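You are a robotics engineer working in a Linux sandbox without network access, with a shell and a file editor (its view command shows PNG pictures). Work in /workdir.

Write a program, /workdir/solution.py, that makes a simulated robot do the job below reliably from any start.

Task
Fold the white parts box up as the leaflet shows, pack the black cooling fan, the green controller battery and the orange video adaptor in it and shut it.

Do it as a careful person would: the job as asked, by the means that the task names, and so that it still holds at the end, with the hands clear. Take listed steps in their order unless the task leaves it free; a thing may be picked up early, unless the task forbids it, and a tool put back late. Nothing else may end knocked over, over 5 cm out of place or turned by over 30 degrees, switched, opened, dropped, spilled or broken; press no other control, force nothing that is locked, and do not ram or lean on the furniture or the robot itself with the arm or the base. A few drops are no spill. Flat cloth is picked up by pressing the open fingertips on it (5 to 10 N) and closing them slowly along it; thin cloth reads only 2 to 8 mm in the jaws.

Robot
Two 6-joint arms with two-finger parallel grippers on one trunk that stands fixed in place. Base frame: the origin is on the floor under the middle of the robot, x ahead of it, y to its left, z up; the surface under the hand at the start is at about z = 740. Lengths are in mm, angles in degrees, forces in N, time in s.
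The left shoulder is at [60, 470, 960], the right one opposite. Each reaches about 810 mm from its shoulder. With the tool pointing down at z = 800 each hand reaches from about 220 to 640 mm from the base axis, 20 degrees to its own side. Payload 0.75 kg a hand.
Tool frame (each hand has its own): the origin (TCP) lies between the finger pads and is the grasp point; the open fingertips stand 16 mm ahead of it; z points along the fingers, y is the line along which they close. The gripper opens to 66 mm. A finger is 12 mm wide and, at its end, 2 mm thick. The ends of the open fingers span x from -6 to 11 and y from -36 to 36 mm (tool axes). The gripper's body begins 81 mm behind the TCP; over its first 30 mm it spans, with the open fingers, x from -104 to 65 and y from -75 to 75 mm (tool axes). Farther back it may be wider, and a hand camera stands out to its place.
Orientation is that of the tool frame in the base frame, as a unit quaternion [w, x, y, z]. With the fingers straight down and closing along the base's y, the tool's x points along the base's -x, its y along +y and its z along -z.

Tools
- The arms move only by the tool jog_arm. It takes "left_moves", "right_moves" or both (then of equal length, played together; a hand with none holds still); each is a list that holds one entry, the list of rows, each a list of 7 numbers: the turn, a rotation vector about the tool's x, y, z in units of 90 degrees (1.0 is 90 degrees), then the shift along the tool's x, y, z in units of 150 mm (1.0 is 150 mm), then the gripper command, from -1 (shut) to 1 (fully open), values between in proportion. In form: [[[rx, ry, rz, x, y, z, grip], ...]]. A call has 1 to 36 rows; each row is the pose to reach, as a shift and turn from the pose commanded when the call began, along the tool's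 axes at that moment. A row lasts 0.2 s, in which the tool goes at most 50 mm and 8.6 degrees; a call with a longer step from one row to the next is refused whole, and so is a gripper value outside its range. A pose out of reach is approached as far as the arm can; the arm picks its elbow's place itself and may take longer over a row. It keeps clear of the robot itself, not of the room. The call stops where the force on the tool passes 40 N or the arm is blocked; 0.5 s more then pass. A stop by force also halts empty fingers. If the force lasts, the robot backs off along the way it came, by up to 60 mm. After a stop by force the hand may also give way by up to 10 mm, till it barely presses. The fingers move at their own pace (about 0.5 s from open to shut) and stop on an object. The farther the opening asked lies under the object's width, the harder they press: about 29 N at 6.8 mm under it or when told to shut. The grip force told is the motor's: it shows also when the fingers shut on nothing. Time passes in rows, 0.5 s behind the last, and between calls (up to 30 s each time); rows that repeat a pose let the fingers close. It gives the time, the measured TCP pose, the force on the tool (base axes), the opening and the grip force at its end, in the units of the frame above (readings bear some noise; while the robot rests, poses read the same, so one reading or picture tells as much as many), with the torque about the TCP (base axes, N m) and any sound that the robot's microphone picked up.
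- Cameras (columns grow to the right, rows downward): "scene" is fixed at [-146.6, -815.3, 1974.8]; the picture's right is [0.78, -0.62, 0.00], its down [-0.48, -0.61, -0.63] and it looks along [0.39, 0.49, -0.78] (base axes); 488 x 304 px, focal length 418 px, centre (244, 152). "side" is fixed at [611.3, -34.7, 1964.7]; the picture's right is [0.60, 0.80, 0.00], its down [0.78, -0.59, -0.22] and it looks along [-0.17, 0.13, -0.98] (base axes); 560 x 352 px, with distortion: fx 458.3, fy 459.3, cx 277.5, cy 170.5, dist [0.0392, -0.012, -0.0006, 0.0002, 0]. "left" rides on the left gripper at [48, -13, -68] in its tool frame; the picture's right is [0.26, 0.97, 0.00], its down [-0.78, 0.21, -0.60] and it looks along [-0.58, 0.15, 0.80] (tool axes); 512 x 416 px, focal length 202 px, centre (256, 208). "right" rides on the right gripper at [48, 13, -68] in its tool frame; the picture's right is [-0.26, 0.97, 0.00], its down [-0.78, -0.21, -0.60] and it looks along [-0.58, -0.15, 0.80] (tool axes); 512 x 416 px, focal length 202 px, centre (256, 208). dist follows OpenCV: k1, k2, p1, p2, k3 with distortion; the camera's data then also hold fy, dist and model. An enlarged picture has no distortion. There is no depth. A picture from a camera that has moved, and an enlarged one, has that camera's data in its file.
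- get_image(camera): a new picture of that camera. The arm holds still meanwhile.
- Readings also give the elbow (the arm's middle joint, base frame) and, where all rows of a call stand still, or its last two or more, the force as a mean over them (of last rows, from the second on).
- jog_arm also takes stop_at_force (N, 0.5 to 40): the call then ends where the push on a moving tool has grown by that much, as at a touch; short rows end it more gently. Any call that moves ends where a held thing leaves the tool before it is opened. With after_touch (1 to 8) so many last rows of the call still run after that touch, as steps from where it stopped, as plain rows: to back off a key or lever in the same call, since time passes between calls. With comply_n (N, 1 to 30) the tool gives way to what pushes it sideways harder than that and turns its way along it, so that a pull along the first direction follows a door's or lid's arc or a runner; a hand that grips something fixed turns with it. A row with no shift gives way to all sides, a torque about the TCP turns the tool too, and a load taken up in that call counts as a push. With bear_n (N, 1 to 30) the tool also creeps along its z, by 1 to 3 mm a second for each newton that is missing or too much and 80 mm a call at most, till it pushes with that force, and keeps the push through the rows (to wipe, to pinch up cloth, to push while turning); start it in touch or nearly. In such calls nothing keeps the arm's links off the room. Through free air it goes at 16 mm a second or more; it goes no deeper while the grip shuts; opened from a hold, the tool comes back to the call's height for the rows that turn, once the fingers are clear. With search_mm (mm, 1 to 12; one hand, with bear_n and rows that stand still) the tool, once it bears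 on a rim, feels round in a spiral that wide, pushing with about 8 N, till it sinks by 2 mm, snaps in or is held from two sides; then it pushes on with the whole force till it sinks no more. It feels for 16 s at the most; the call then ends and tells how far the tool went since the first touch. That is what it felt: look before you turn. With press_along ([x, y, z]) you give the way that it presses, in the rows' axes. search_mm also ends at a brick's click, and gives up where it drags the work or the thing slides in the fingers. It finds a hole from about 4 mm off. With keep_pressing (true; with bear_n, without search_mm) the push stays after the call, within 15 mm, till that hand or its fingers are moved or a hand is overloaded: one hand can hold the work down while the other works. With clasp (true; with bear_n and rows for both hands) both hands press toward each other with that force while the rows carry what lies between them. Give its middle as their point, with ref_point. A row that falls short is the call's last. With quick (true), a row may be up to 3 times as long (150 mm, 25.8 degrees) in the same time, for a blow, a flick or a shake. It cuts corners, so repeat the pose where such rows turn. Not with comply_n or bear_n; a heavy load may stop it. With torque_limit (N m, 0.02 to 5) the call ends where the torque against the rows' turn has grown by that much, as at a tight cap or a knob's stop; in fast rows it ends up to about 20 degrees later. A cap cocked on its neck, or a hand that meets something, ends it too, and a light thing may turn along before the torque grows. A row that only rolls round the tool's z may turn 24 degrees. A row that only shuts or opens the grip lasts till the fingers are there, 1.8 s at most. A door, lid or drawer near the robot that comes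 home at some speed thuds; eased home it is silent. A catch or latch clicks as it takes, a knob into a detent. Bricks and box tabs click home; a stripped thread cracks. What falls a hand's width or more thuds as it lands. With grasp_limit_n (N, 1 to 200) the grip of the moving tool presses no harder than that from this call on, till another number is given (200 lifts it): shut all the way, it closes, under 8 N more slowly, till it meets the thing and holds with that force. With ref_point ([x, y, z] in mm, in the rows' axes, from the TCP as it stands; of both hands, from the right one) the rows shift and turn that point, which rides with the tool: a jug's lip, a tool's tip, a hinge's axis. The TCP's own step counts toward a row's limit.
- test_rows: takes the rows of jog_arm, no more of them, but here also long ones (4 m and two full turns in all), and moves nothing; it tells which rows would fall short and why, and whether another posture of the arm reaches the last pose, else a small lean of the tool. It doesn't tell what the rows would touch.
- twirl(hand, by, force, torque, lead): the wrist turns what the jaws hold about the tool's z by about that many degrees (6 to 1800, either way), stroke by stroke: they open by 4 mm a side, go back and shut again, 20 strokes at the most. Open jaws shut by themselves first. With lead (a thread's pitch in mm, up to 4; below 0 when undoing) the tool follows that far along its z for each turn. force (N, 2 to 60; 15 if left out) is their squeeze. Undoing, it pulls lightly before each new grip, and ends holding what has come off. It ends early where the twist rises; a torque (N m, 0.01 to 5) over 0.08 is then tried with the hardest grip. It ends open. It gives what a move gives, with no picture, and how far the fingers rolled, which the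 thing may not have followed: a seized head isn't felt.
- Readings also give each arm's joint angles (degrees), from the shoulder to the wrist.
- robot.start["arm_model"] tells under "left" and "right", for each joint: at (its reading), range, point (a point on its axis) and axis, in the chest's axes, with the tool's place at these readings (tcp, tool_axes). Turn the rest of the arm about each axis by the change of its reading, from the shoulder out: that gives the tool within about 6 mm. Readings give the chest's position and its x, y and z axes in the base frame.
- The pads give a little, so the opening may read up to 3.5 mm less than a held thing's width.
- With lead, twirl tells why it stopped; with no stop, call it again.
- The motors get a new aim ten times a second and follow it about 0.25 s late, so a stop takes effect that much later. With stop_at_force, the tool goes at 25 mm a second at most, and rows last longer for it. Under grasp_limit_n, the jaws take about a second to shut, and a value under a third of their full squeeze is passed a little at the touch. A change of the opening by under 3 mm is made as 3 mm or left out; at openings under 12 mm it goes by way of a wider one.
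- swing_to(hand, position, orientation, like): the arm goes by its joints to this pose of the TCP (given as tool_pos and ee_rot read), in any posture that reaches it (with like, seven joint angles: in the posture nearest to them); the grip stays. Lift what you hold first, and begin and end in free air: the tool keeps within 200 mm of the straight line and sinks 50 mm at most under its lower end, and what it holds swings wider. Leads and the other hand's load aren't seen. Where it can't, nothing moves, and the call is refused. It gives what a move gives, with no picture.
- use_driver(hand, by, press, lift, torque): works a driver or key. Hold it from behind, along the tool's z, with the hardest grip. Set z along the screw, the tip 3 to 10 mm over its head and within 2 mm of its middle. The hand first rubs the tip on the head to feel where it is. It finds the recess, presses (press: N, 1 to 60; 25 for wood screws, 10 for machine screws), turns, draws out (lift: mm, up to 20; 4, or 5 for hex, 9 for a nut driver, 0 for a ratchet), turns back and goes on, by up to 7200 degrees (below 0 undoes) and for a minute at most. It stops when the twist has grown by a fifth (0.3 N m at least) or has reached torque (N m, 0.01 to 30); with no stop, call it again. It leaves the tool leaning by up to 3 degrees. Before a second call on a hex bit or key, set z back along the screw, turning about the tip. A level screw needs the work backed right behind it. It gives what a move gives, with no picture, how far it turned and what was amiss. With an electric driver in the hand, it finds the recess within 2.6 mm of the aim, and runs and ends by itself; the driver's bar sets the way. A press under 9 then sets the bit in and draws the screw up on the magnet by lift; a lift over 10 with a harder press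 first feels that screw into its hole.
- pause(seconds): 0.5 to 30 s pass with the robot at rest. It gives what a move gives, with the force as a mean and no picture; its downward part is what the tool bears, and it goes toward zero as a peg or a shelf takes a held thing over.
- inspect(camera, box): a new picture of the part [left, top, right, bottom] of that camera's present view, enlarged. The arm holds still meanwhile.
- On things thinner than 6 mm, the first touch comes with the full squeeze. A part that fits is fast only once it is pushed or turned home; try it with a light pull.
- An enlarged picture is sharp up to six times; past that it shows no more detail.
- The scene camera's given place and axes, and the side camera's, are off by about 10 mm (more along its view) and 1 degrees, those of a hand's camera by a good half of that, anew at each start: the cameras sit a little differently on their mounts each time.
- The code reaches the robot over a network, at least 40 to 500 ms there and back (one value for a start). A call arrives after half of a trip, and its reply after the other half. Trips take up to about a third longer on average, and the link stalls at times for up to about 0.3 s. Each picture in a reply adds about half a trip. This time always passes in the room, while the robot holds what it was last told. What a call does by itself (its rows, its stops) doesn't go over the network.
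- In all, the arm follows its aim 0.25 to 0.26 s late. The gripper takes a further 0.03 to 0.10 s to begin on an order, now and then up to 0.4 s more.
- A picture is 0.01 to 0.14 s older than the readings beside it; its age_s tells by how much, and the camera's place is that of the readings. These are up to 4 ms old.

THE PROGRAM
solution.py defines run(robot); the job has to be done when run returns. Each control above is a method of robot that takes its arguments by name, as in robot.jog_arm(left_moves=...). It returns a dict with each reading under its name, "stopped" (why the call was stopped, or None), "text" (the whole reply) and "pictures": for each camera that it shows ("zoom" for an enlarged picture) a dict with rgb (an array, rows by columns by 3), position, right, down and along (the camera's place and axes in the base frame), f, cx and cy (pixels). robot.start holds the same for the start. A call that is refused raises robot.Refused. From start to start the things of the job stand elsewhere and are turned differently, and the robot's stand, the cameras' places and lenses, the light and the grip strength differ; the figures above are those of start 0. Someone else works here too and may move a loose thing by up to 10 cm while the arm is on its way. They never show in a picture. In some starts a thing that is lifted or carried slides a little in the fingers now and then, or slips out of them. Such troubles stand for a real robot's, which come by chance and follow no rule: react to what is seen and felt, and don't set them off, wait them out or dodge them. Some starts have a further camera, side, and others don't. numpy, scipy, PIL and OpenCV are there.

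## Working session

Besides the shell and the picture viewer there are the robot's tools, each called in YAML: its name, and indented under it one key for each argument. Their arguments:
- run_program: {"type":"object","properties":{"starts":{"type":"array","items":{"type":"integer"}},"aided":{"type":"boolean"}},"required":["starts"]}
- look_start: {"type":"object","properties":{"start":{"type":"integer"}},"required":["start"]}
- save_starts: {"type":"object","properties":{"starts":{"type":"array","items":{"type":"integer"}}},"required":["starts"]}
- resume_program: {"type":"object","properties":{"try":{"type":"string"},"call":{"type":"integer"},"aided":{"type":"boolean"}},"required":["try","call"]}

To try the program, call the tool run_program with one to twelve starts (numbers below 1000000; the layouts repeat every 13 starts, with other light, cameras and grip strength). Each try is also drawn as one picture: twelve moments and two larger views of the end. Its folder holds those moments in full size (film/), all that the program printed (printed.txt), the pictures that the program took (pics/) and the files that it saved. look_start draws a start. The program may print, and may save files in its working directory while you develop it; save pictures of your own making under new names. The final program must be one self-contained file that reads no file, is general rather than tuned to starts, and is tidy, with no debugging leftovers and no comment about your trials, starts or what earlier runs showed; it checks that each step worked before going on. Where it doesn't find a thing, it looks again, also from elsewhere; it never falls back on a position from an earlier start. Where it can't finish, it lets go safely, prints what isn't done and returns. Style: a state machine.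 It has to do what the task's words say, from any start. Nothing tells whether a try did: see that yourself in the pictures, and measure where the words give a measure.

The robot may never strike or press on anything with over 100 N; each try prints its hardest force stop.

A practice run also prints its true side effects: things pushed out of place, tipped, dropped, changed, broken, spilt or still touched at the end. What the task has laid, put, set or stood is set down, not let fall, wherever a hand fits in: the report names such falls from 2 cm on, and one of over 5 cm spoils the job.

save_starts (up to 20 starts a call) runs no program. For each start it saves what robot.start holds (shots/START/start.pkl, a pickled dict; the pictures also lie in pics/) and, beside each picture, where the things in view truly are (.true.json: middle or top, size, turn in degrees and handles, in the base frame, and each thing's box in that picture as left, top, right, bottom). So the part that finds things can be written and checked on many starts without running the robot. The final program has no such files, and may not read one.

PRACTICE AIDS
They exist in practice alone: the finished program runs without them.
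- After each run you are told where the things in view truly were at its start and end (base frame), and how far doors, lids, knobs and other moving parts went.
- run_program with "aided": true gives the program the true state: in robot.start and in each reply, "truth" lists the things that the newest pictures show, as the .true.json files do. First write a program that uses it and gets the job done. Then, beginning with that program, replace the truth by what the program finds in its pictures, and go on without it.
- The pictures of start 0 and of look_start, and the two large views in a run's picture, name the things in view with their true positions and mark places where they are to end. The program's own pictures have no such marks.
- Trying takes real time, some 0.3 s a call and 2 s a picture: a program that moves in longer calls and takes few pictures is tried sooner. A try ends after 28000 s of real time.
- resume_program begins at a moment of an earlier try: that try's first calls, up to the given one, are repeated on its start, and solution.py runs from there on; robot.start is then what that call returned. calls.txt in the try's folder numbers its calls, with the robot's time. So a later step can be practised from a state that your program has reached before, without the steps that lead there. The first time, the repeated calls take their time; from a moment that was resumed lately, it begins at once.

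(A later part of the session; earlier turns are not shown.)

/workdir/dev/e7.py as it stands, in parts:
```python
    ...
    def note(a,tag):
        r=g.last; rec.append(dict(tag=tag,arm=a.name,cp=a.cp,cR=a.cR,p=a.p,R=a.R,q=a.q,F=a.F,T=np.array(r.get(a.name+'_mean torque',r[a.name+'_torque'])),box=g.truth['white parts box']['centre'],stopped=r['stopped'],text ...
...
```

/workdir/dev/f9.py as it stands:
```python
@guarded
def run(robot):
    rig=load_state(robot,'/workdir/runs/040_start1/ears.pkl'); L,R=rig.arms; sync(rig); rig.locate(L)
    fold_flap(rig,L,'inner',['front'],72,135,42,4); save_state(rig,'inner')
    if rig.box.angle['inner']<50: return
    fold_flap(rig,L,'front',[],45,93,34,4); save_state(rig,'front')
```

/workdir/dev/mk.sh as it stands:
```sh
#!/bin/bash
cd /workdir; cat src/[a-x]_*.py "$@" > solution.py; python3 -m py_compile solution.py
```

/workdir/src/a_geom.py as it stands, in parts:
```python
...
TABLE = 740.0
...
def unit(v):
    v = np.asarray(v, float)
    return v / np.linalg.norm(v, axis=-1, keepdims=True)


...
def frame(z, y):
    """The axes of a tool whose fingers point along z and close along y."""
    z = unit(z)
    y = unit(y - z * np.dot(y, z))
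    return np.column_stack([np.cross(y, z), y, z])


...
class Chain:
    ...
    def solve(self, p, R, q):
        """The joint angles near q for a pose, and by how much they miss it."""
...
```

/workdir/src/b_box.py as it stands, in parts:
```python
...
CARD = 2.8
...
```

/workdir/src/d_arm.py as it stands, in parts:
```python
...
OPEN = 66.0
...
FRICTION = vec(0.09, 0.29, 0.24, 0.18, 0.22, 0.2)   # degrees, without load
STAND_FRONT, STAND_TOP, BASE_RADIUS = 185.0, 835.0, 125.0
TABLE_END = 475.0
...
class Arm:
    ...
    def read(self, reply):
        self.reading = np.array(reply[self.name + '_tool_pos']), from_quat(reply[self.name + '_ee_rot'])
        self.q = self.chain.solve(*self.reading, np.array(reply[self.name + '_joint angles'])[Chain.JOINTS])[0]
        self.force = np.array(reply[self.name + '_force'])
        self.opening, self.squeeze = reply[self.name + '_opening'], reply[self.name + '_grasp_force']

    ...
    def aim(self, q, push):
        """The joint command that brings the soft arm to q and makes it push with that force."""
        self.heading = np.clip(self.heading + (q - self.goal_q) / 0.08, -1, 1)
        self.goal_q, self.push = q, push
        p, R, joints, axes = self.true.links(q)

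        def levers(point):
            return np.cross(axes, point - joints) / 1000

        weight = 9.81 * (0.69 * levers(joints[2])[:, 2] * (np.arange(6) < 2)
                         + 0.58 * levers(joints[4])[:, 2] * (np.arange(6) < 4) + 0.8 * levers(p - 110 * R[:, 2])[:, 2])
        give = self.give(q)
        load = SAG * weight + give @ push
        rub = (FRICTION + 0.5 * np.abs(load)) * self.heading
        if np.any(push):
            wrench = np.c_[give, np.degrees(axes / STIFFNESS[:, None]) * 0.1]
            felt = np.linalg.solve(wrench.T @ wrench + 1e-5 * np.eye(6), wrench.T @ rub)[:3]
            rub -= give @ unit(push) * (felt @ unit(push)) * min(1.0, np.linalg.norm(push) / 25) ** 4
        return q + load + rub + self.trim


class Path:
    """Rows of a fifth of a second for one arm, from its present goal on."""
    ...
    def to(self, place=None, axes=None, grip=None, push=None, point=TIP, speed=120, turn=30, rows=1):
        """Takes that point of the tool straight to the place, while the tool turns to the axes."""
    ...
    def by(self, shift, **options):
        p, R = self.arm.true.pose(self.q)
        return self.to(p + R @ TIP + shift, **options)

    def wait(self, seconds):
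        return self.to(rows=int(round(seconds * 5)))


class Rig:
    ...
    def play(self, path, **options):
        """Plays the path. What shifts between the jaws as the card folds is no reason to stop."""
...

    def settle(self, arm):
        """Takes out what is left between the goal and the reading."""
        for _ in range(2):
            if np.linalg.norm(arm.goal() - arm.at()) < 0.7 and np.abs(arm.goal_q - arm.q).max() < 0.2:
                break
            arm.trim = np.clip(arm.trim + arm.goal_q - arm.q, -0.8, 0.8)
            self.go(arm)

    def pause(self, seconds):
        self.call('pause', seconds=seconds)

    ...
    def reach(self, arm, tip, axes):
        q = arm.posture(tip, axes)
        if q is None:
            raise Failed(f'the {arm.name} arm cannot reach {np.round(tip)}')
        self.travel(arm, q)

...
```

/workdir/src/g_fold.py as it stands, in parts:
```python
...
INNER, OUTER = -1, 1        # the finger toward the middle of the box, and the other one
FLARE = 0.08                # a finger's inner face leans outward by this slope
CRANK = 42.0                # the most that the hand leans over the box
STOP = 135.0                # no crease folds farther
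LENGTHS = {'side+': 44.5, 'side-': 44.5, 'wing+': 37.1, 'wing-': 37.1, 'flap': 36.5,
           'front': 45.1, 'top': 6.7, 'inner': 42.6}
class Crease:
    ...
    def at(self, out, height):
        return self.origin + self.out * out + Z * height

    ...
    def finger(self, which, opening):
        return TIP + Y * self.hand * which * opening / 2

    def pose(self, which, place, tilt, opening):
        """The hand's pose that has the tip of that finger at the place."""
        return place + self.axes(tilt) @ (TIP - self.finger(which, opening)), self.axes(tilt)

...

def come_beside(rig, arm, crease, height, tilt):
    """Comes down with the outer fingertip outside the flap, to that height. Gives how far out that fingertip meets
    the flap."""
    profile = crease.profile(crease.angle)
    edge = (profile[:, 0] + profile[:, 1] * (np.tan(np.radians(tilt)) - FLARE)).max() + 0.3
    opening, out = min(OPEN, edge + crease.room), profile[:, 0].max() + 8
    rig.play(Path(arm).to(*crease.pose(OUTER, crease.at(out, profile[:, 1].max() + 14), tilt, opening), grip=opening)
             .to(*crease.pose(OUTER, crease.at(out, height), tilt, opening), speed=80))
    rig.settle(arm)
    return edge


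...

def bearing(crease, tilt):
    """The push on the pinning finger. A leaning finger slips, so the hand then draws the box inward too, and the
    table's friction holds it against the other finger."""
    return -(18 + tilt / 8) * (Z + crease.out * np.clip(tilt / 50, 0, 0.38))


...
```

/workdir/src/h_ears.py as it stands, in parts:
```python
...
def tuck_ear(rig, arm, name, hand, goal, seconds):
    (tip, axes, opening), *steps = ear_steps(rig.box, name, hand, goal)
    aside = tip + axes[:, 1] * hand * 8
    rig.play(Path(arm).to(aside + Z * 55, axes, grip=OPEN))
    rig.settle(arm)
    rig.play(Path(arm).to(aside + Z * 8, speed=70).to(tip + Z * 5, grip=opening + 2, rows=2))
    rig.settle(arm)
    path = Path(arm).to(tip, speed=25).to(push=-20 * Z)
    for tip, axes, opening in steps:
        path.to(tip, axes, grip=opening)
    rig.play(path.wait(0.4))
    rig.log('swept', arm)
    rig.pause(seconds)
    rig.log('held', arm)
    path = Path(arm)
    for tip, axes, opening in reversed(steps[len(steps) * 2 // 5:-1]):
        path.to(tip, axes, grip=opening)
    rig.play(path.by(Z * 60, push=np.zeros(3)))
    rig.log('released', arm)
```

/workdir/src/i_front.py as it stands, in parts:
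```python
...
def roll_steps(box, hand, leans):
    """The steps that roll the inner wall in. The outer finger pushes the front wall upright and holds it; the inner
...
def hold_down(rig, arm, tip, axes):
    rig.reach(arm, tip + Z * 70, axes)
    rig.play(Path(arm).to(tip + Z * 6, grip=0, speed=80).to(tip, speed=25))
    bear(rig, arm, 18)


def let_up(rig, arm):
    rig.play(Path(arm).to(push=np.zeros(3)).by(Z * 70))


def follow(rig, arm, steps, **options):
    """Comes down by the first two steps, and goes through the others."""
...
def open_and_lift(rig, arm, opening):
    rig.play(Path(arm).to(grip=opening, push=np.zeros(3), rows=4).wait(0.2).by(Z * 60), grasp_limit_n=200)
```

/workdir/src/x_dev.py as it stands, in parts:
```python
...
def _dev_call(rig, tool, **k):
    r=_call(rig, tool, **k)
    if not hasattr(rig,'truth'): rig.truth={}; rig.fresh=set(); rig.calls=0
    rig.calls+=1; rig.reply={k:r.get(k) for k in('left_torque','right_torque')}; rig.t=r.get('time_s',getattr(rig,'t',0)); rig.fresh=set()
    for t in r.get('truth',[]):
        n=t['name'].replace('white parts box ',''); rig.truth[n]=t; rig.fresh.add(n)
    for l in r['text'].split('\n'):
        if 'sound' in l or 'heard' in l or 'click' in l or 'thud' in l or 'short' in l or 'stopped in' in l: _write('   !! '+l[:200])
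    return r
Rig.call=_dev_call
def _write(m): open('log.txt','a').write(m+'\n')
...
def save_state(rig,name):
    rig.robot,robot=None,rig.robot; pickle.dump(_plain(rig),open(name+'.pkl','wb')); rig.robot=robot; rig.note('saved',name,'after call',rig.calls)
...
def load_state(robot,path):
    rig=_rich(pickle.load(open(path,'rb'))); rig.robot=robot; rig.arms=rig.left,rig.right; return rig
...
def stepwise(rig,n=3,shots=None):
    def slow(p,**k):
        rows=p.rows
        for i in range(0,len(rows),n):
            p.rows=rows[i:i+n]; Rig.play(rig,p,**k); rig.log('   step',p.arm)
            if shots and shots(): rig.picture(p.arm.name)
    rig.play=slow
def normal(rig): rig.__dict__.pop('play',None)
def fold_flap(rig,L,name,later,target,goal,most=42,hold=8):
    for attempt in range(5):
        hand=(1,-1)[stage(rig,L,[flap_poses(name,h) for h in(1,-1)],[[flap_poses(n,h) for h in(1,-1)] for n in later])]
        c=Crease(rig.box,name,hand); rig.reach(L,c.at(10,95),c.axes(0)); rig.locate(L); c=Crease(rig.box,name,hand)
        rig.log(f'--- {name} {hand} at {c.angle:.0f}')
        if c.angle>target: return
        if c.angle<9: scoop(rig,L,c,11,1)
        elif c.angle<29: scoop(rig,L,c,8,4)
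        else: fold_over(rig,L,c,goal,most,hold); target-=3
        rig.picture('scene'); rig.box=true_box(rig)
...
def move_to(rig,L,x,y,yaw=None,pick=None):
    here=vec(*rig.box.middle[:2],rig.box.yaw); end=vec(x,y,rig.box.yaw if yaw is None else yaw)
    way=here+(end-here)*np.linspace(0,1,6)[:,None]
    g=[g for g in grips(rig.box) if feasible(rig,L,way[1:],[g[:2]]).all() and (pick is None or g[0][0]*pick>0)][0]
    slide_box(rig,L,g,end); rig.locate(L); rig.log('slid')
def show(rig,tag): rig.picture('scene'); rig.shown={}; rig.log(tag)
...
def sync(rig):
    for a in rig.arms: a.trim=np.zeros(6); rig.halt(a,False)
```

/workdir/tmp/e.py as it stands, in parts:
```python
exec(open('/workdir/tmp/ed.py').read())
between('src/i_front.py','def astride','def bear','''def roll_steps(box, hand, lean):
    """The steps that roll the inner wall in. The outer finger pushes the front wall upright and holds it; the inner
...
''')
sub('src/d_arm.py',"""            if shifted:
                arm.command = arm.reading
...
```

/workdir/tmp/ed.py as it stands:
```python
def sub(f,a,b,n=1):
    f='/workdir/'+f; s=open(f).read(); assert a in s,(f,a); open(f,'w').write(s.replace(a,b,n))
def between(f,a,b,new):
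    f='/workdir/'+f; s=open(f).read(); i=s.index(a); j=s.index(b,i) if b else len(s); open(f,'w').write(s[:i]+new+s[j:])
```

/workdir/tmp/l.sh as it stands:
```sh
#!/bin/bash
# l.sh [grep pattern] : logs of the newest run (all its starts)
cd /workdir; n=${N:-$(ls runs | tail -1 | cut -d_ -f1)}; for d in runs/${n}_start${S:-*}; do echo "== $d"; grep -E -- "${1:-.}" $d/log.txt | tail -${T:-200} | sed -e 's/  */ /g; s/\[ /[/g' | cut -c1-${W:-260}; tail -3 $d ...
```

resume_program:
  try: "040_start1"
  call: 332
  aided: true

```text
start 1: the program ran to its end; ended at 813 s after 74 calls; force stops 0; side effects: none; picture: runs/058_start1/film.png
truly, at the start (base frame, mm): white parts box middle [445.0, 85.0, 741.0], turned 8.0 degrees; black cooling fan middle [330.0, -191.0, 748.0], turned -58.0 degrees; white parts box inside top [445.0, 86.0, 743.0], turned 8.0 degrees; green controller battery middle [455.0, -177.0, 748.0], turned 96.0 degrees; orange video adaptor middle [597.0, -122.0, 748.0], turned -104.0 degrees; white parts box left side middle [337.0, 69.0, 741.0], turned to 0.0 degrees (shut 90.0, open 0.0); white parts box left back ear middle [323.0, 167.0, 741.0], turned to 0.0 degrees (shut 90.0, open 0.0); white parts box left front ear middle [351.0, -32.0, 741.0], turned to -0.0 degrees (shut 90.0, open 0.0); white parts box back wall middle [431.0, 183.0, 741.0], turned to -0.0 degrees (shut 90.0, open 0.0); white parts box front wall middle [459.0, -14.0, 741.0], turned to -0.0 degrees (shut 90.0, open 0.0); white parts box wall top middle [463.0, -39.0, 741.0], turned to -0.0 degrees (shut 90.0, open 0.0); white parts box left lid wing middle [319.0, 265.0, 741.0], turned to 0.0 degrees (shut 90.0, open 0.0); white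 parts box inner wall middle [466.0, -65.0, 741.0], turned to 0.0 degrees (shut 90.0, open 0.0); white parts box lid middle [418.0, 276.0, 741.0], turned to 0.0 degrees (shut 90.0, open 0.0); white parts box right side middle [553.0, 100.0, 741.0], turned to 0.0 degrees (shut 90.0, open 0.0); white parts box right back ear middle [539.0, 198.0, 741.0], turned to 0.0 degrees (shut 90.0, open 0.0)
truly, at the end (base frame, mm): white parts box middle [452.0, 366.0, 742.0], turned -18.0 degrees; black cooling fan middle [330.0, -191.0, 748.0], turned -58.0 degrees; white parts box inside top [453.0, 368.0, 743.0], turned -18.0 degrees; green controller battery middle [455.0, -177.0, 748.0], turned 96.0 degrees; orange video adaptor middle [597.0, -122.0, 748.0], turned -104.0 degrees; white parts box inner wall middle [407.0, 226.0, 753.0], turned to 32.5 degrees (shut 90.0, open 0.0); white parts box wall top middle [414.0, 247.0, 742.0], turned to -0.2 degrees (shut 90.0, open 0.0); white parts box front wall middle [422.0, 272.0, 742.0], turned to -0.1 degrees (shut 90.0, open 0.0); white parts box right front ear middle [490.0, 266.0, 770.0], turned to 67.6 degrees (shut 90.0, open 0.0); white parts box left front ear middle [363.0, 306.0, 770.0], turned to 68.0 degrees (shut 90.0, open 0.0); white parts box right side middle [540.0, 338.0, 764.0], turned to 75.7 degrees (shut 90.0, open 0.0); white parts box left side middle [364.0, 394.0, 764.0], turned to 76.1 degrees (shut 90.0, open 0.0); white parts box left back ear middle [411.0, 462.0, 769.0], turned to 75.9 degrees (shut 90.0, open 0.0); white parts box right back ear middle [543.0, 424.0, 769.0], turned to 67.2 degrees (shut 90.0, open 0.0); white parts box back wall middle [482.0, 461.0, 742.0], turned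 to 0.0 degrees (shut 90.0, open 0.0); red test plug middle [445.0, -362.0, 745.0], turned 90.0 degrees
truly, parts that move: white parts box left side turns from 90 (shut) to 0 (open) degrees: 0 at the start, 0 to 76.1 on the way, 76.1 at the end; white parts box left back ear turns from 90 (shut) to 0 (open) degrees: 0 at the start, 0 to 76.5 on the way, 75.9 at the end; white parts box left front ear turns from 90 (shut) to 0 (open) degrees: -0 at the start, -0 to 68.5 on the way, 68 at the end; white parts box back wall turns from 90 (shut) to 0 (open) degrees: -0 at the start, -0 to 0.1 on the way, 0 at the end; white parts box front wall turns from 90 (shut) to 0 (open) degrees: -0 at the start, -0.3 to -0 on the way, -0.1 at the end; white parts box wall top turns from 90 (shut) to 0 (open) degrees: -0 at the start, -0.5 to 7.7 on the way, -0.2 at the end; white parts box left lid wing turns from 90 (shut) to 0 (open) degrees: 0 at the start, 0 to 0.3 on the way, 0.3 at the end; white parts box inner wall turns from 90 (shut) to 0 (open) degrees: 0 at the start, -0.1 to 60.1 on the way, 32.5 at the end
```

```bash
cd /workdir; W=200 tmp/l.sh | sed 's/||.*//'
```

```text
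== runs/058_start1
691s #339 --- inner -1 at 1: [428, 278, 742] -24 
699s #345 nudged: [428, 278, 742] -24 | l e[1.4 -2.4 3.5] F[8 -10 -5] w46.3 g0.1
699s A inside 6.7 z 8.2 tilt -5.8
702s level -1.2 -0.6 gap 0.3
702s A inside 5.8 z 4.8 tilt -3.9
706s #348 closed: [431, 286, 742] -24 | l e[-6.6 -13.2 0.9] F[-4 -2 14] w0.0 g3.8
709s #349 released: [430, 282, 742] -24 | l e[-0.7 -5.2 4.2] F[1 -2 -6] w66.1 g0.0
711s #353 --- inner -1 at 0: [430, 282, 742] -24 
719s #359 nudged: [430, 282, 742] -24 | l e[-1.3 -1.4 1.9] F[8 -9 -5] w45.9 g0.1
719s A inside 6.2 z 6.8 tilt -6.1
723s level -1.2 -1.0 gap 0.3
723s A inside 4.6 z 3.7 tilt -3.3
727s #363 closed: [433, 291, 742] -24 | l e[-7.9 -12.3 1.3] F[-1 -5 14] w0.7 g18.5
730s #364 released: [434, 293, 742] -24 | l e[-2.1 -4.7 3.7] F[1 0 -5] w66.1 g0.0
732s #368 --- inner -1 at 0: [434, 293, 742] -24 
740s #374 nudged: [435, 296, 742] -24 | l e[-2.1 0.2 0.6] F[8 -10 -6] w46.1 g0.7
740s A inside 4.3 z 5.2 tilt -5.7
745s level -1.3 -1.3 gap 0.0
745s A inside 4.0 z 1.5 tilt -3.5
750s #379 closed: [435, 297, 742] -24 | l e[-2. 1.5 0. ] F[4 -3 19] w45.5 g8.5
755s planned [48.1 41.8 44.4] inside 3.8
755s A inside -1.3 z 4.1 tilt 42.8
755s #380 cranked: [436, 315, 741] -22 top=7 inner=40 | l e[5.1 12.7 -1.2] F[-5 0 15] w40.0 g8.7
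760s #381 released: [435, 316, 742] -22 inner=17 | l e[-0.1 -0.7 0.9] F[0 0 -6] w66.1 g0.1
761s #385 --- inner -1 at 17: [435, 316, 742] -22 
766s #389 nudged: [436, 319, 742] -22 | l e[1.7 -2.5 2.7] F[6 -6 -5] w44.5 g0.6
766s A inside 3.9 z 8.4 tilt 0.3
774s #391 closed: [436, 320, 742] -22 | l e[0.7 0.3 -1.3] F[-5 4 16] w43.7 g6.8
781s planned [62.8 42. 42.4] inside 5.0
781s A inside -0.7 z 4.2 tilt 42.7
781s #392 cranked: [442, 339, 741] -19 inner=51 | l e[12.5 14. -2.3] F[-5 0 11] w38.9 g5.9
786s #393 released: [445, 340, 742] -20 inner=26 | l e[1.7 -1.8 2.3] F[1 0 -8] w66.1 g0.1
787s #397 --- inner -1 at 25: [445, 340, 742] -20 
793s #401 nudged: [447, 345, 742] -20 inner=23 | l e[0.9 -1.1 2.4] F[8 -7 -6] w41.0 g0.3
793s A inside 2.1 z 8.1 tilt 0.1
800s #403 closed: [447, 346, 742] -20 | l e[-0.1 1.6 -1.6] F[-1 1 19] w39.8 g4.6
808s planned [71.1 42. 38.6] inside 3.9
808s A inside -0.6 z 3.8 tilt 43.1
808s #404 cranked: [451, 365, 741] -17 inner=60 | l e[10.7 14.8 -2. ] F[-7 0 10] w36.9 g4.8
812s #405 released: [452, 366, 742] -18 inner=32 | l e[0.7 -0.4 1.7] F[0 0 -6] w66.1 g0.1
812s saved inner after call 406
```

```bash
cd /workdir; python3 - <<'E'
exec(open('tmp/ed.py').read())
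between('src/g_fold.py','def come_beside','def bearing','''def come_down(rig, arm, crease, out, height, tilt, opening):
    """Brings the outer fingertip down to that place from above the flap."""
    above = crease.profile(crease.angle)[:, 1].max() + 14
    rig.play(Path(arm).to(*crease.pose(OUTER, crease.at(out, above), tilt, opening), grip=opening)
             .to(*crease.pose(OUTER, crease.at(out, height), tilt, opening), speed=70))


def land_level(rig, arm, crease):
    """Sets the open fingers down, one on the card and one just over the table outside its edge, and levels them by
    touch. Gives the hand's tilt."""
    inner, outer, level = crease.finger(INNER, OPEN), crease.finger(OUTER, OPEN), -np.degrees(CARD / OPEN)
    out = crease.profile(crease.angle)[:, 0].max() + 4
    come_down(rig, arm, crease, out, 6, level - 2, OPEN)
    rig.play(Path(arm).by(-6 * Z, speed=25).to(push=-14 * Z).wait(0.2))
    table = arm.at(outer)[2] - TABLE
    rig.play(Path(arm).to(*crease.pose(OUTER, crease.at(out, table + 2.3), level + 2, OPEN), rows=3).wait(0.2))
    card = arm.at(inner)[2] - TABLE
    tilt = np.degrees((table + 0.2 - card) / OPEN)
    for _ in range(3):
        rig.play(Path(arm).to(*crease.pose(INNER, crease.at(out - OPEN, card), tilt, OPEN), rows=2))
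        gap = arm.at(outer)[2] - arm.at(inner)[2] + card - table
        if abs(gap - 0.15) < 0.2:
            break
        tilt -= np.degrees((gap - 0.15) / OPEN)
    rig.note('level', table, card - CARD, 'gap', gap)
    if crease.name == 'inner':
        opening = LENGTHS['inner'] + crease.room
        tilt *= OPEN / opening
        rig.play(Path(arm).to(grip=OPEN - 8).to(*crease.pose(INNER, crease.at(-crease.room, card), tilt, opening), grip=opening,
                                                 push=-9 * Z, rows=6).wait(0.4))
        rig.log('drawn', arm); rig.slip(arm, crease)
    return tilt


def land(rig, arm, crease):
    """Sets the hand down astride the raised flap, its inner finger on the card. The outer finger nudges the flap
    first, which lines the box up with the hand. Gives how far inside the crease the inner finger stands."""
    profile = crease.profile(crease.angle)
    edge = (profile[:, 0] - FLARE * profile[:, 1]).max() + 0.3
    opening = min(OPEN, edge + crease.room)
    come_down(rig, arm, crease, profile[:, 0].max() + 7, CARD + 3, 0, opening)
    rig.play(Path(arm).to(*crease.pose(OUTER, crease.at(edge - 4, CARD + 3), 0, opening), speed=25))
    crease.origin += crease.out * ((arm.at(crease.finger(OUTER, opening)) - crease.origin) @ crease.out - edge)
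    rig.log('nudged', arm); rig.slip(arm, crease)
    rig.play(Path(arm).to(*crease.pose(OUTER, crease.at(edge, CARD), 0, opening), rows=2).to(push=-14 * Z))
    return opening - edge


''')
sub('src/g_fold.py',"np.clip(tilt / 50, 0, 0.38)","np.clip(tilt / 50, 0, 0.1 if crease.name == 'inner' else DRAW)")
sub('src/g_fold.py',"STOP = 135.0 ","DRAW = 0.25\nSTOP = 135.0 ")
between('src/d_arm.py','    def settle','    def pause','')
s=open('src/h_ears.py').read().replace("""    rig.play(Path(arm).to(aside + Z * 55, axes, grip=OPEN))
    rig.settle(arm)
    rig.play(Path(arm).to(aside + Z * 8, speed=70).to(tip + Z * 5, grip=opening + 2, rows=2))
    rig.settle(arm)
    path = Path(arm).to(tip, speed=25).to(push=-20 * Z)
""","""    path = Path(arm).to(aside + Z * 55, axes, grip=OPEN).to(aside + Z * 8, speed=70).to(tip + Z * 5, grip=opening + 2, rows=2)
    path.to(tip, speed=25).to(push=-17 * Z)
"""); open('src/h_ears.py','w').write(s)
sub('src/i_front.py',"    rig.settle(arm)\n","")
E
grep -n settle src/*; dev/mk.sh dev/f9.py
```

```text
(no output)
```

resume_program:
  try: "040_start1"
  call: 332
  aided: true

```text
start 1: the program ran to its end; ended at 774 s after 44 calls; force stops 1, the hardest at 44 N; side effects: parts box inner is still touched; picture: runs/059_start1/film.png
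truly, at the start (base frame, mm): white parts box middle [445.0, 85.0, 741.0], turned 8.0 degrees; black cooling fan middle [330.0, -191.0, 748.0], turned -58.0 degrees; white parts box inside top [445.0, 86.0, 743.0], turned 8.0 degrees; green controller battery middle [455.0, -177.0, 748.0], turned 96.0 degrees; orange video adaptor middle [597.0, -122.0, 748.0], turned -104.0 degrees; white parts box left side middle [337.0, 69.0, 741.0], turned to 0.0 degrees (shut 90.0, open 0.0); white parts box left back ear middle [323.0, 167.0, 741.0], turned to 0.0 degrees (shut 90.0, open 0.0); white parts box left front ear middle [351.0, -32.0, 741.0], turned to -0.0 degrees (shut 90.0, open 0.0); white parts box back wall middle [431.0, 183.0, 741.0], turned to -0.0 degrees (shut 90.0, open 0.0); white parts box front wall middle [459.0, -14.0, 741.0], turned to -0.0 degrees (shut 90.0, open 0.0); white parts box wall top middle [463.0, -39.0, 741.0], turned to -0.0 degrees (shut 90.0, open 0.0); white parts box left lid wing middle [319.0, 265.0, 741.0], turned to 0.0 degrees (shut 90.0, open 0.0); white parts box inner wall middle [466.0, -65.0, 741.0], turned to 0.0 degrees (shut 90.0, open 0.0); white parts box lid middle [418.0, 276.0, 741.0], turned to 0.0 degrees (shut 90.0, open 0.0); white parts box right side middle [553.0, 100.0, 741.0], turned to 0.0 degrees (shut 90.0, open 0.0); white parts box right back ear middle [539.0, 198.0, 741.0], turned to 0.0 degrees (shut 90.0, open 0.0)
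truly, at the end (base frame, mm): white parts box middle [431.0, 290.0, 741.0], turned -25.0 degrees; black cooling fan middle [330.0, -191.0, 748.0], turned -58.0 degrees; white parts box inside top [432.0, 292.0, 743.0], turned -25.0 degrees; green controller battery middle [455.0, -177.0, 748.0], turned 96.0 degrees; orange video adaptor middle [597.0, -122.0, 748.0], turned -104.0 degrees; white parts box inner wall middle [375.0, 173.0, 764.0], turned to 84.8 degrees (shut 90.0, open 0.0); white parts box wall top middle [377.0, 177.0, 741.0], turned to 2.1 degrees (shut 90.0, open 0.0); white parts box front wall middle [388.0, 201.0, 741.0], turned to -0.2 degrees (shut 90.0, open 0.0); white parts box right front ear middle [455.0, 186.0, 770.0], turned to 67.9 degrees (shut 90.0, open 0.0); white parts box left front ear middle [335.0, 243.0, 770.0], turned to 68.3 degrees (shut 90.0, open 0.0); white parts box right side middle [514.0, 251.0, 763.0], turned to 75.7 degrees (shut 90.0, open 0.0); white parts box left side middle [348.0, 330.0, 764.0], turned to 76.1 degrees (shut 90.0, open 0.0); white parts box left back ear middle [404.0, 391.0, 769.0], turned to 76.2 degrees (shut 90.0, open 0.0); white parts box right back ear middle [529.0, 335.0, 769.0], turned to 67.3 degrees (shut 90.0, open 0.0); white parts box back wall middle [474.0, 380.0, 741.0], turned to 0.0 degrees (shut 90.0, open 0.0); white parts box lid middle [514.0, 465.0, 742.0], turned to -0.0 degrees (shut 90.0, open 0.0)
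truly, parts that move: white parts box left side turns from 90 (shut) to 0 (open) degrees: 0 at the start, 0 to 76.1 on the way, 76.1 at the end; white parts box left back ear turns from 90 (shut) to 0 (open) degrees: 0 at the start, 0 to 76.5 on the way, 76.2 at the end; white parts box left front ear turns from 90 (shut) to 0 (open) degrees: -0 at the start, -0 to 68.5 on the way, 68.3 at the end; white parts box back wall turns from 90 (shut) to 0 (open) degrees: -0 at the start, -0 to 0.1 on the way, 0 at the end; white parts box front wall turns from 90 (shut) to 0 (open) degrees: -0 at the start, -0.3 to -0 on the way, -0.2 at the end; white parts box wall top turns from 90 (shut) to 0 (open) degrees: -0 at the start, -0.8 to 6 on the way, 2.1 at the end; white parts box left lid wing turns from 90 (shut) to 0 (open) degrees: 0 at the start, 0 to 0.3 on the way, 0.3 at the end; white parts box inner wall turns from 90 (shut) to 0 (open) degrees: 0 at the start, 0 to 84.8 on the way, 84.8 at the end
FAILED stopped in row 20 (left hand): the force on the tool passed its limit at 44 N (the readings are from after the stop); the commanded pose is now the measured one
```

```bash
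cd /workdir; W=200 tmp/l.sh | sed 's/||.*//'
```

```text
== runs/059_start1
691s #339 --- inner -1 at 1: [428, 278, 742] -24 
698s level -1.3 -1.0 gap 0.2
700s #344 drawn: [428, 278, 742] -24 | l e[-0.3 1.3 -0.2] F[-6 6 9] w46.1 g0.4
700s A inside 4.5 z 1.6 tilt -3.7
706s #345 closed: [428, 278, 742] -24 | l e[-0.9 -0.3 -0.1] F[-4 4 19] w42.3 g8.9
711s planned [46.9 41.8 42. ] inside 0.6
711s A inside -0.1 z 3.8 tilt 42.7
711s #346 cranked: [428, 278, 741] -24 top=6 inner=41 | l e[-1. 0.3 -1. ] F[4 -7 16] w40.3 g8.7
715s #347 released: [427, 279, 742] -24 inner=17 | l e[0.9 -1. 0.4] F[0 -1 -6] w65.9 g0.0
716s #351 --- inner -1 at 17: [427, 279, 742] -24 
720s #353 nudged: [428, 282, 742] -24 | l e[-1.5 -0.4 -0.4] F[8 -9 -5] w44.3 g0.1
720s A inside 3.5 z 5.5 tilt -0.2
727s #355 closed: [428, 282, 742] -24 | l e[-0.1 1. -1.3] F[-2 2 20] w43.7 g6.8
734s planned [62.8 42. 42.4] inside 5.0
734s A inside 0.1 z 3.7 tilt 43.0
734s #356 cranked: [428, 284, 742] -25 top=4 inner=56 | l e[-2. 0. -2.6] F[1 -5 17] w39.2 g6.2
738s #357 released: [427, 285, 742] -25 inner=28 | l e[-0.1 -0.1 -0.7] F[0 0 -7] w66.1 g0.1
739s #361 --- inner -1 at 28: [427, 285, 742] -25 
743s #363 nudged: [429, 289, 742] -25 inner=26 | l e[-0.7 -0.3 0.6] F[7 -8 -5] w40.0 g0.6
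743s A inside 2.2 z 6.4 tilt -0.0
750s #365 closed: [429, 290, 742] -25 | l e[-1. 2.1 -1.2] F[-4 4 23] w39.2 g6.6
758s planned [74. 42. 37.8] inside 4.4
758s A inside 0.3 z 3.5 tilt 42.7
758s #366 cranked: [429, 291, 742] -25 inner=67 | l e[-1.2 0.4 -2.5] F[-5 0 18] w35.5 g7.6
761s #367 released: [428, 292, 742] -26 inner=36 | l e[-0.3 0.2 -0.3] F[1 0 -6] w66.1 g0.2
763s #371 --- inner -1 at 37: [428, 292, 742] -26 
766s #373 nudged: [430, 297, 742] -26 inner=30 | l e[-1.4 -0.8 -0.8] F[8 -8 -6] w36.4 g0.1
766s A inside 0.6 z 5.1 tilt -0.1
 !! stopped in row 20 (left hand): the force on the tool passed its limit at 44 N (the readings are from after the stop); the commanded pose is now the measured one
FAILED stopped in row 20 (left hand): the force on the tool passed its limit at 44 N (the readings are from after the stop); the commanded pose is now the measured one
```

```bash
cd /workdir; python3 - <<'E'
exec(open('tmp/ed.py').read())
between('src/d_arm.py',"            felt = np.linalg.solve","        return q + load","""            felt = push + np.linalg.solve(wrench.T @ wrench + 1e-5 * np.eye(6), wrench.T @ rub)[:3]
            along = felt @ unit(push)
            rub -= give @ unit(push) * max(0, along - np.sqrt(max(MOST_FELT ** 2 - felt @ felt + along ** 2, 150)))
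""")
sub('src/d_arm.py',"STAND_FRONT, STAND","MOST_FELT = 28.0                                    # force and friction together stay well under the robot's stop\nSTAND_FRONT, STAND")
sub('src/g_fold.py',"profile[:, 0].max() + 7, CARD + 3, 0, opening)","profile[:, 0].max() + 7, CARD + 3, 0, min(OPEN, opening + 20))")
sub('src/g_fold.py',"CARD + 3), 0, opening), speed=25))","CARD + 3), 0, opening), grip=opening, rows=4))")
sub('src/x_dev.py',"""_write('   !! '+l[:200])
""","""_write('   !! '+l[:120]+f" F{rig.left.force} {rig.right.force}")
""")
E
cat > dev/f9.py <<'E'
@guarded
def run(robot):
    rig=load_state(robot,'/workdir/runs/040_start1/ears.pkl'); L,R=rig.arms; sync(rig); rig.locate(L)
    fold_flap(rig,L,'inner',['front'],72,135,42,4); save_state(rig,'inner')
    if rig.box.angle['inner']<50: return
    fold_flap(rig,L,'front',[],45,93,34,4); save_state(rig,'front')
    if rig.box.angle['front']<35: return
    move_to(rig,L,380,220,0,1); move_to(rig,L,350,75,10,-1)
    hold_down(rig,L,rig.box.at(0,170,CARD),frame(-Z,Y)); rig.log('held',L); show(rig,'ready')
    steps=roll_steps(rig.box,-1,(-12,-12)); rig.reach(R,*steps[0][:2]); rig.locate(R); save_state(rig,'ready')
    steps=roll_steps(rig.box,-1,(-12,-12))
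    stepwise(rig,4); follow(rig,R,steps,grasp_limit_n=12); rig.play(Path(R).to(grip=0).wait(0.6)); save_state(rig,'pinched')
    stepwise(rig,1)
    rig.play(Path(R).to(push=-25*Z,rows=5))
    normal(rig); open_and_lift(rig,R,55)
    rig.log('L',L); let_up(rig,L); rig.log('L',L); rig.locate(R); show(rig,'end'); save_state(rig,'rolled')
E
sed -i 's/for attempt in range(5):/for attempt in range(6):/; s/elif c.angle<29/elif c.angle<27/' src/x_dev.py; dev/mk.sh dev/f9.py
```

```text
(no output)
```

resume_program:
  try: "040_start1"
  call: 332
  aided: true

```text
start 1: the program ran to its end; ended at 754 s after 35 calls; force stops 1, the hardest at 40 N; side effects: parts box inner is still touched; picture: runs/060_start1/film.png
truly, at the start (base frame, mm): white parts box middle [445.0, 85.0, 741.0], turned 8.0 degrees; black cooling fan middle [330.0, -191.0, 748.0], turned -58.0 degrees; white parts box inside top [445.0, 86.0, 743.0], turned 8.0 degrees; green controller battery middle [455.0, -177.0, 748.0], turned 96.0 degrees; orange video adaptor middle [597.0, -122.0, 748.0], turned -104.0 degrees; white parts box left side middle [337.0, 69.0, 741.0], turned to 0.0 degrees (shut 90.0, open 0.0); white parts box left back ear middle [323.0, 167.0, 741.0], turned to 0.0 degrees (shut 90.0, open 0.0); white parts box left front ear middle [351.0, -32.0, 741.0], turned to -0.0 degrees (shut 90.0, open 0.0); white parts box back wall middle [431.0, 183.0, 741.0], turned to -0.0 degrees (shut 90.0, open 0.0); white parts box front wall middle [459.0, -14.0, 741.0], turned to -0.0 degrees (shut 90.0, open 0.0); white parts box wall top middle [463.0, -39.0, 741.0], turned to -0.0 degrees (shut 90.0, open 0.0); white parts box left lid wing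 middle [319.0, 265.0, 741.0], turned to 0.0 degrees (shut 90.0, open 0.0); white parts box inner wall middle [466.0, -65.0, 741.0], turned to 0.0 degrees (shut 90.0, open 0.0); white parts box lid middle [418.0, 276.0, 741.0], turned to 0.0 degrees (shut 90.0, open 0.0); white parts box right side middle [553.0, 100.0, 741.0], turned to 0.0 degrees (shut 90.0, open 0.0); white parts box right back ear middle [539.0, 198.0, 741.0], turned to 0.0 degrees (shut 90.0, open 0.0)
truly, at the end (base frame, mm): white parts box middle [431.0, 276.0, 741.0], turned -26.0 degrees; black cooling fan middle [330.0, -191.0, 748.0], turned -58.0 degrees; white parts box inside top [432.0, 277.0, 743.0], turned -26.0 degrees; green controller battery middle [455.0, -177.0, 748.0], turned 96.0 degrees; orange video adaptor middle [597.0, -122.0, 748.0], turned -104.0 degrees; white parts box inner wall middle [381.0, 173.0, 758.0], turned to 128.8 degrees (shut 90.0, open 0.0); white parts box front wall middle [388.0, 186.0, 741.0], turned to -0.2 degrees (shut 90.0, open 0.0); white parts box wall top middle [377.0, 163.0, 741.0], turned to 2.1 degrees (shut 90.0, open 0.0); white parts box right front ear middle [454.0, 171.0, 770.0], turned to 67.8 degrees (shut 90.0, open 0.0); white parts box left front ear middle [335.0, 229.0, 770.0], turned to 67.8 degrees (shut 90.0, open 0.0); white parts box right side middle [514.0, 235.0, 763.0], turned to 75.7 degrees (shut 90.0, open 0.0); white parts box left side middle [348.0, 316.0, 764.0], turned to 76.1 degrees (shut 90.0, open 0.0); white parts box left back ear middle [405.0, 377.0, 769.0], turned to 75.8 degrees (shut 90.0, open 0.0); white parts box right back ear middle [530.0, 320.0, 769.0], turned to 67.1 degrees (shut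 90.0, open 0.0); white parts box back wall middle [475.0, 365.0, 741.0], turned to -0.0 degrees (shut 90.0, open 0.0); white parts box lid middle [516.0, 449.0, 741.0], turned to 0.0 degrees (shut 90.0, open 0.0)
truly, parts that move: white parts box left side turns from 90 (shut) to 0 (open) degrees: 0 at the start, 0 to 76.1 on the way, 76.1 at the end; white parts box left back ear turns from 90 (shut) to 0 (open) degrees: 0 at the start, 0 to 76.5 on the way, 75.8 at the end; white parts box left front ear turns from 90 (shut) to 0 (open) degrees: -0 at the start, -0 to 68.5 on the way, 67.8 at the end; white parts box back wall turns from 90 (shut) to 0 (open) degrees: -0 at the start, -0 to 0.1 on the way, -0 at the end; white parts box front wall turns from 90 (shut) to 0 (open) degrees: -0 at the start, -0.2 to 0.1 on the way, -0.2 at the end; white parts box wall top turns from 90 (shut) to 0 (open) degrees: -0 at the start, -0.5 to 7.6 on the way, 2.1 at the end; white parts box left lid wing turns from 90 (shut) to 0 (open) degrees: 0 at the start, 0 to 0.3 on the way, 0.3 at the end; white parts box inner wall turns from 90 (shut) to 0 (open) degrees: 0 at the start, 0 to 128.8 on the way, 128.8 at the end
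FAILED stopped in row 22 (left hand): the force on the tool passed its limit at 40 N (the readings are from after the stop); the commanded pose is now the measured one
```

```bash
cd /workdir; W=200 tmp/l.sh | sed 's/||.*//'
```

```text
== runs/060_start1
691s #339 --- inner -1 at 1: [428, 278, 742] -24 
698s level -1.2 -1.1 gap 0.1
700s #344 drawn: [429, 279, 742] -24 | l e[1. 3.3 -0.2] F[-6 8 11] w47.3 g3.6
700s A inside 6.2 z 1.6 tilt -3.6
706s #345 closed: [429, 279, 742] -24 | l e[0.8 2.7 -0.1] F[-5 6 18] w45.7 g8.9
711s planned [50.9 41.6 44.2] inside 4.0
711s A inside -0.2 z 3.9 tilt 42.5
711s #346 cranked: [429, 281, 742] -25 top=6 inner=42 | l e[-2.8 -0.3 -1.5] F[2 -6 17] w40.3 g8.5
715s #347 released: [428, 283, 742] -25 inner=18 | l e[1.3 -0.4 0.9] F[1 -1 -6] w66.1 g0.0
716s #351 --- inner -1 at 17: [428, 283, 742] -25 
720s #353 nudged: [430, 288, 742] -25 | l e[-2.6 2.3 -3.2] F[1 -1 -2] w43.6 g0.0
720s A inside 2.9 z 2.7 tilt -0.2
727s #355 closed: [430, 288, 742] -25 | l e[-1.4 1.4 -1.5] F[4 -5 22] w43.0 g7.9
735s planned [63. 42. 41.8] inside 4.4
735s A inside -0.3 z 3.7 tilt 43.0
735s #356 cranked: [430, 290, 742] -25 inner=56 | l e[-1.8 0.4 -2.5] F[-3 -1 15] w38.9 g8.5
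739s #357 released: [429, 291, 742] -25 inner=29 | l e[0.2 -0.2 1.3] F[0 0 -7] w66.1 g0.1
740s #361 --- inner -1 at 28: [429, 291, 742] -25 
744s #363 nudged: [431, 294, 742] -25 | l e[-0.9 0.6 -0.4] F[3 -4 -2] w40.7 g0.6
744s A inside 4.3 z 5.4 tilt -0.0
 !! stopped in row 22 (left hand): the force on the tool passed its limit at 40 N (the readings are from after the stop); th F[-2.4 5.4 12.2] [-0.5 -0.1 0.4]
 !! stopped in row 1 (left hand): the held thing left the tool; the commanded pose is now the measured one F[-1.6 0.4 1.4] [-1.4 -0.4 -1.3]
FAILED stopped in row 22 (left hand): the force on the tool passed its limit at 40 N (the readings are from after the stop); the commanded pose is now the measured one
```

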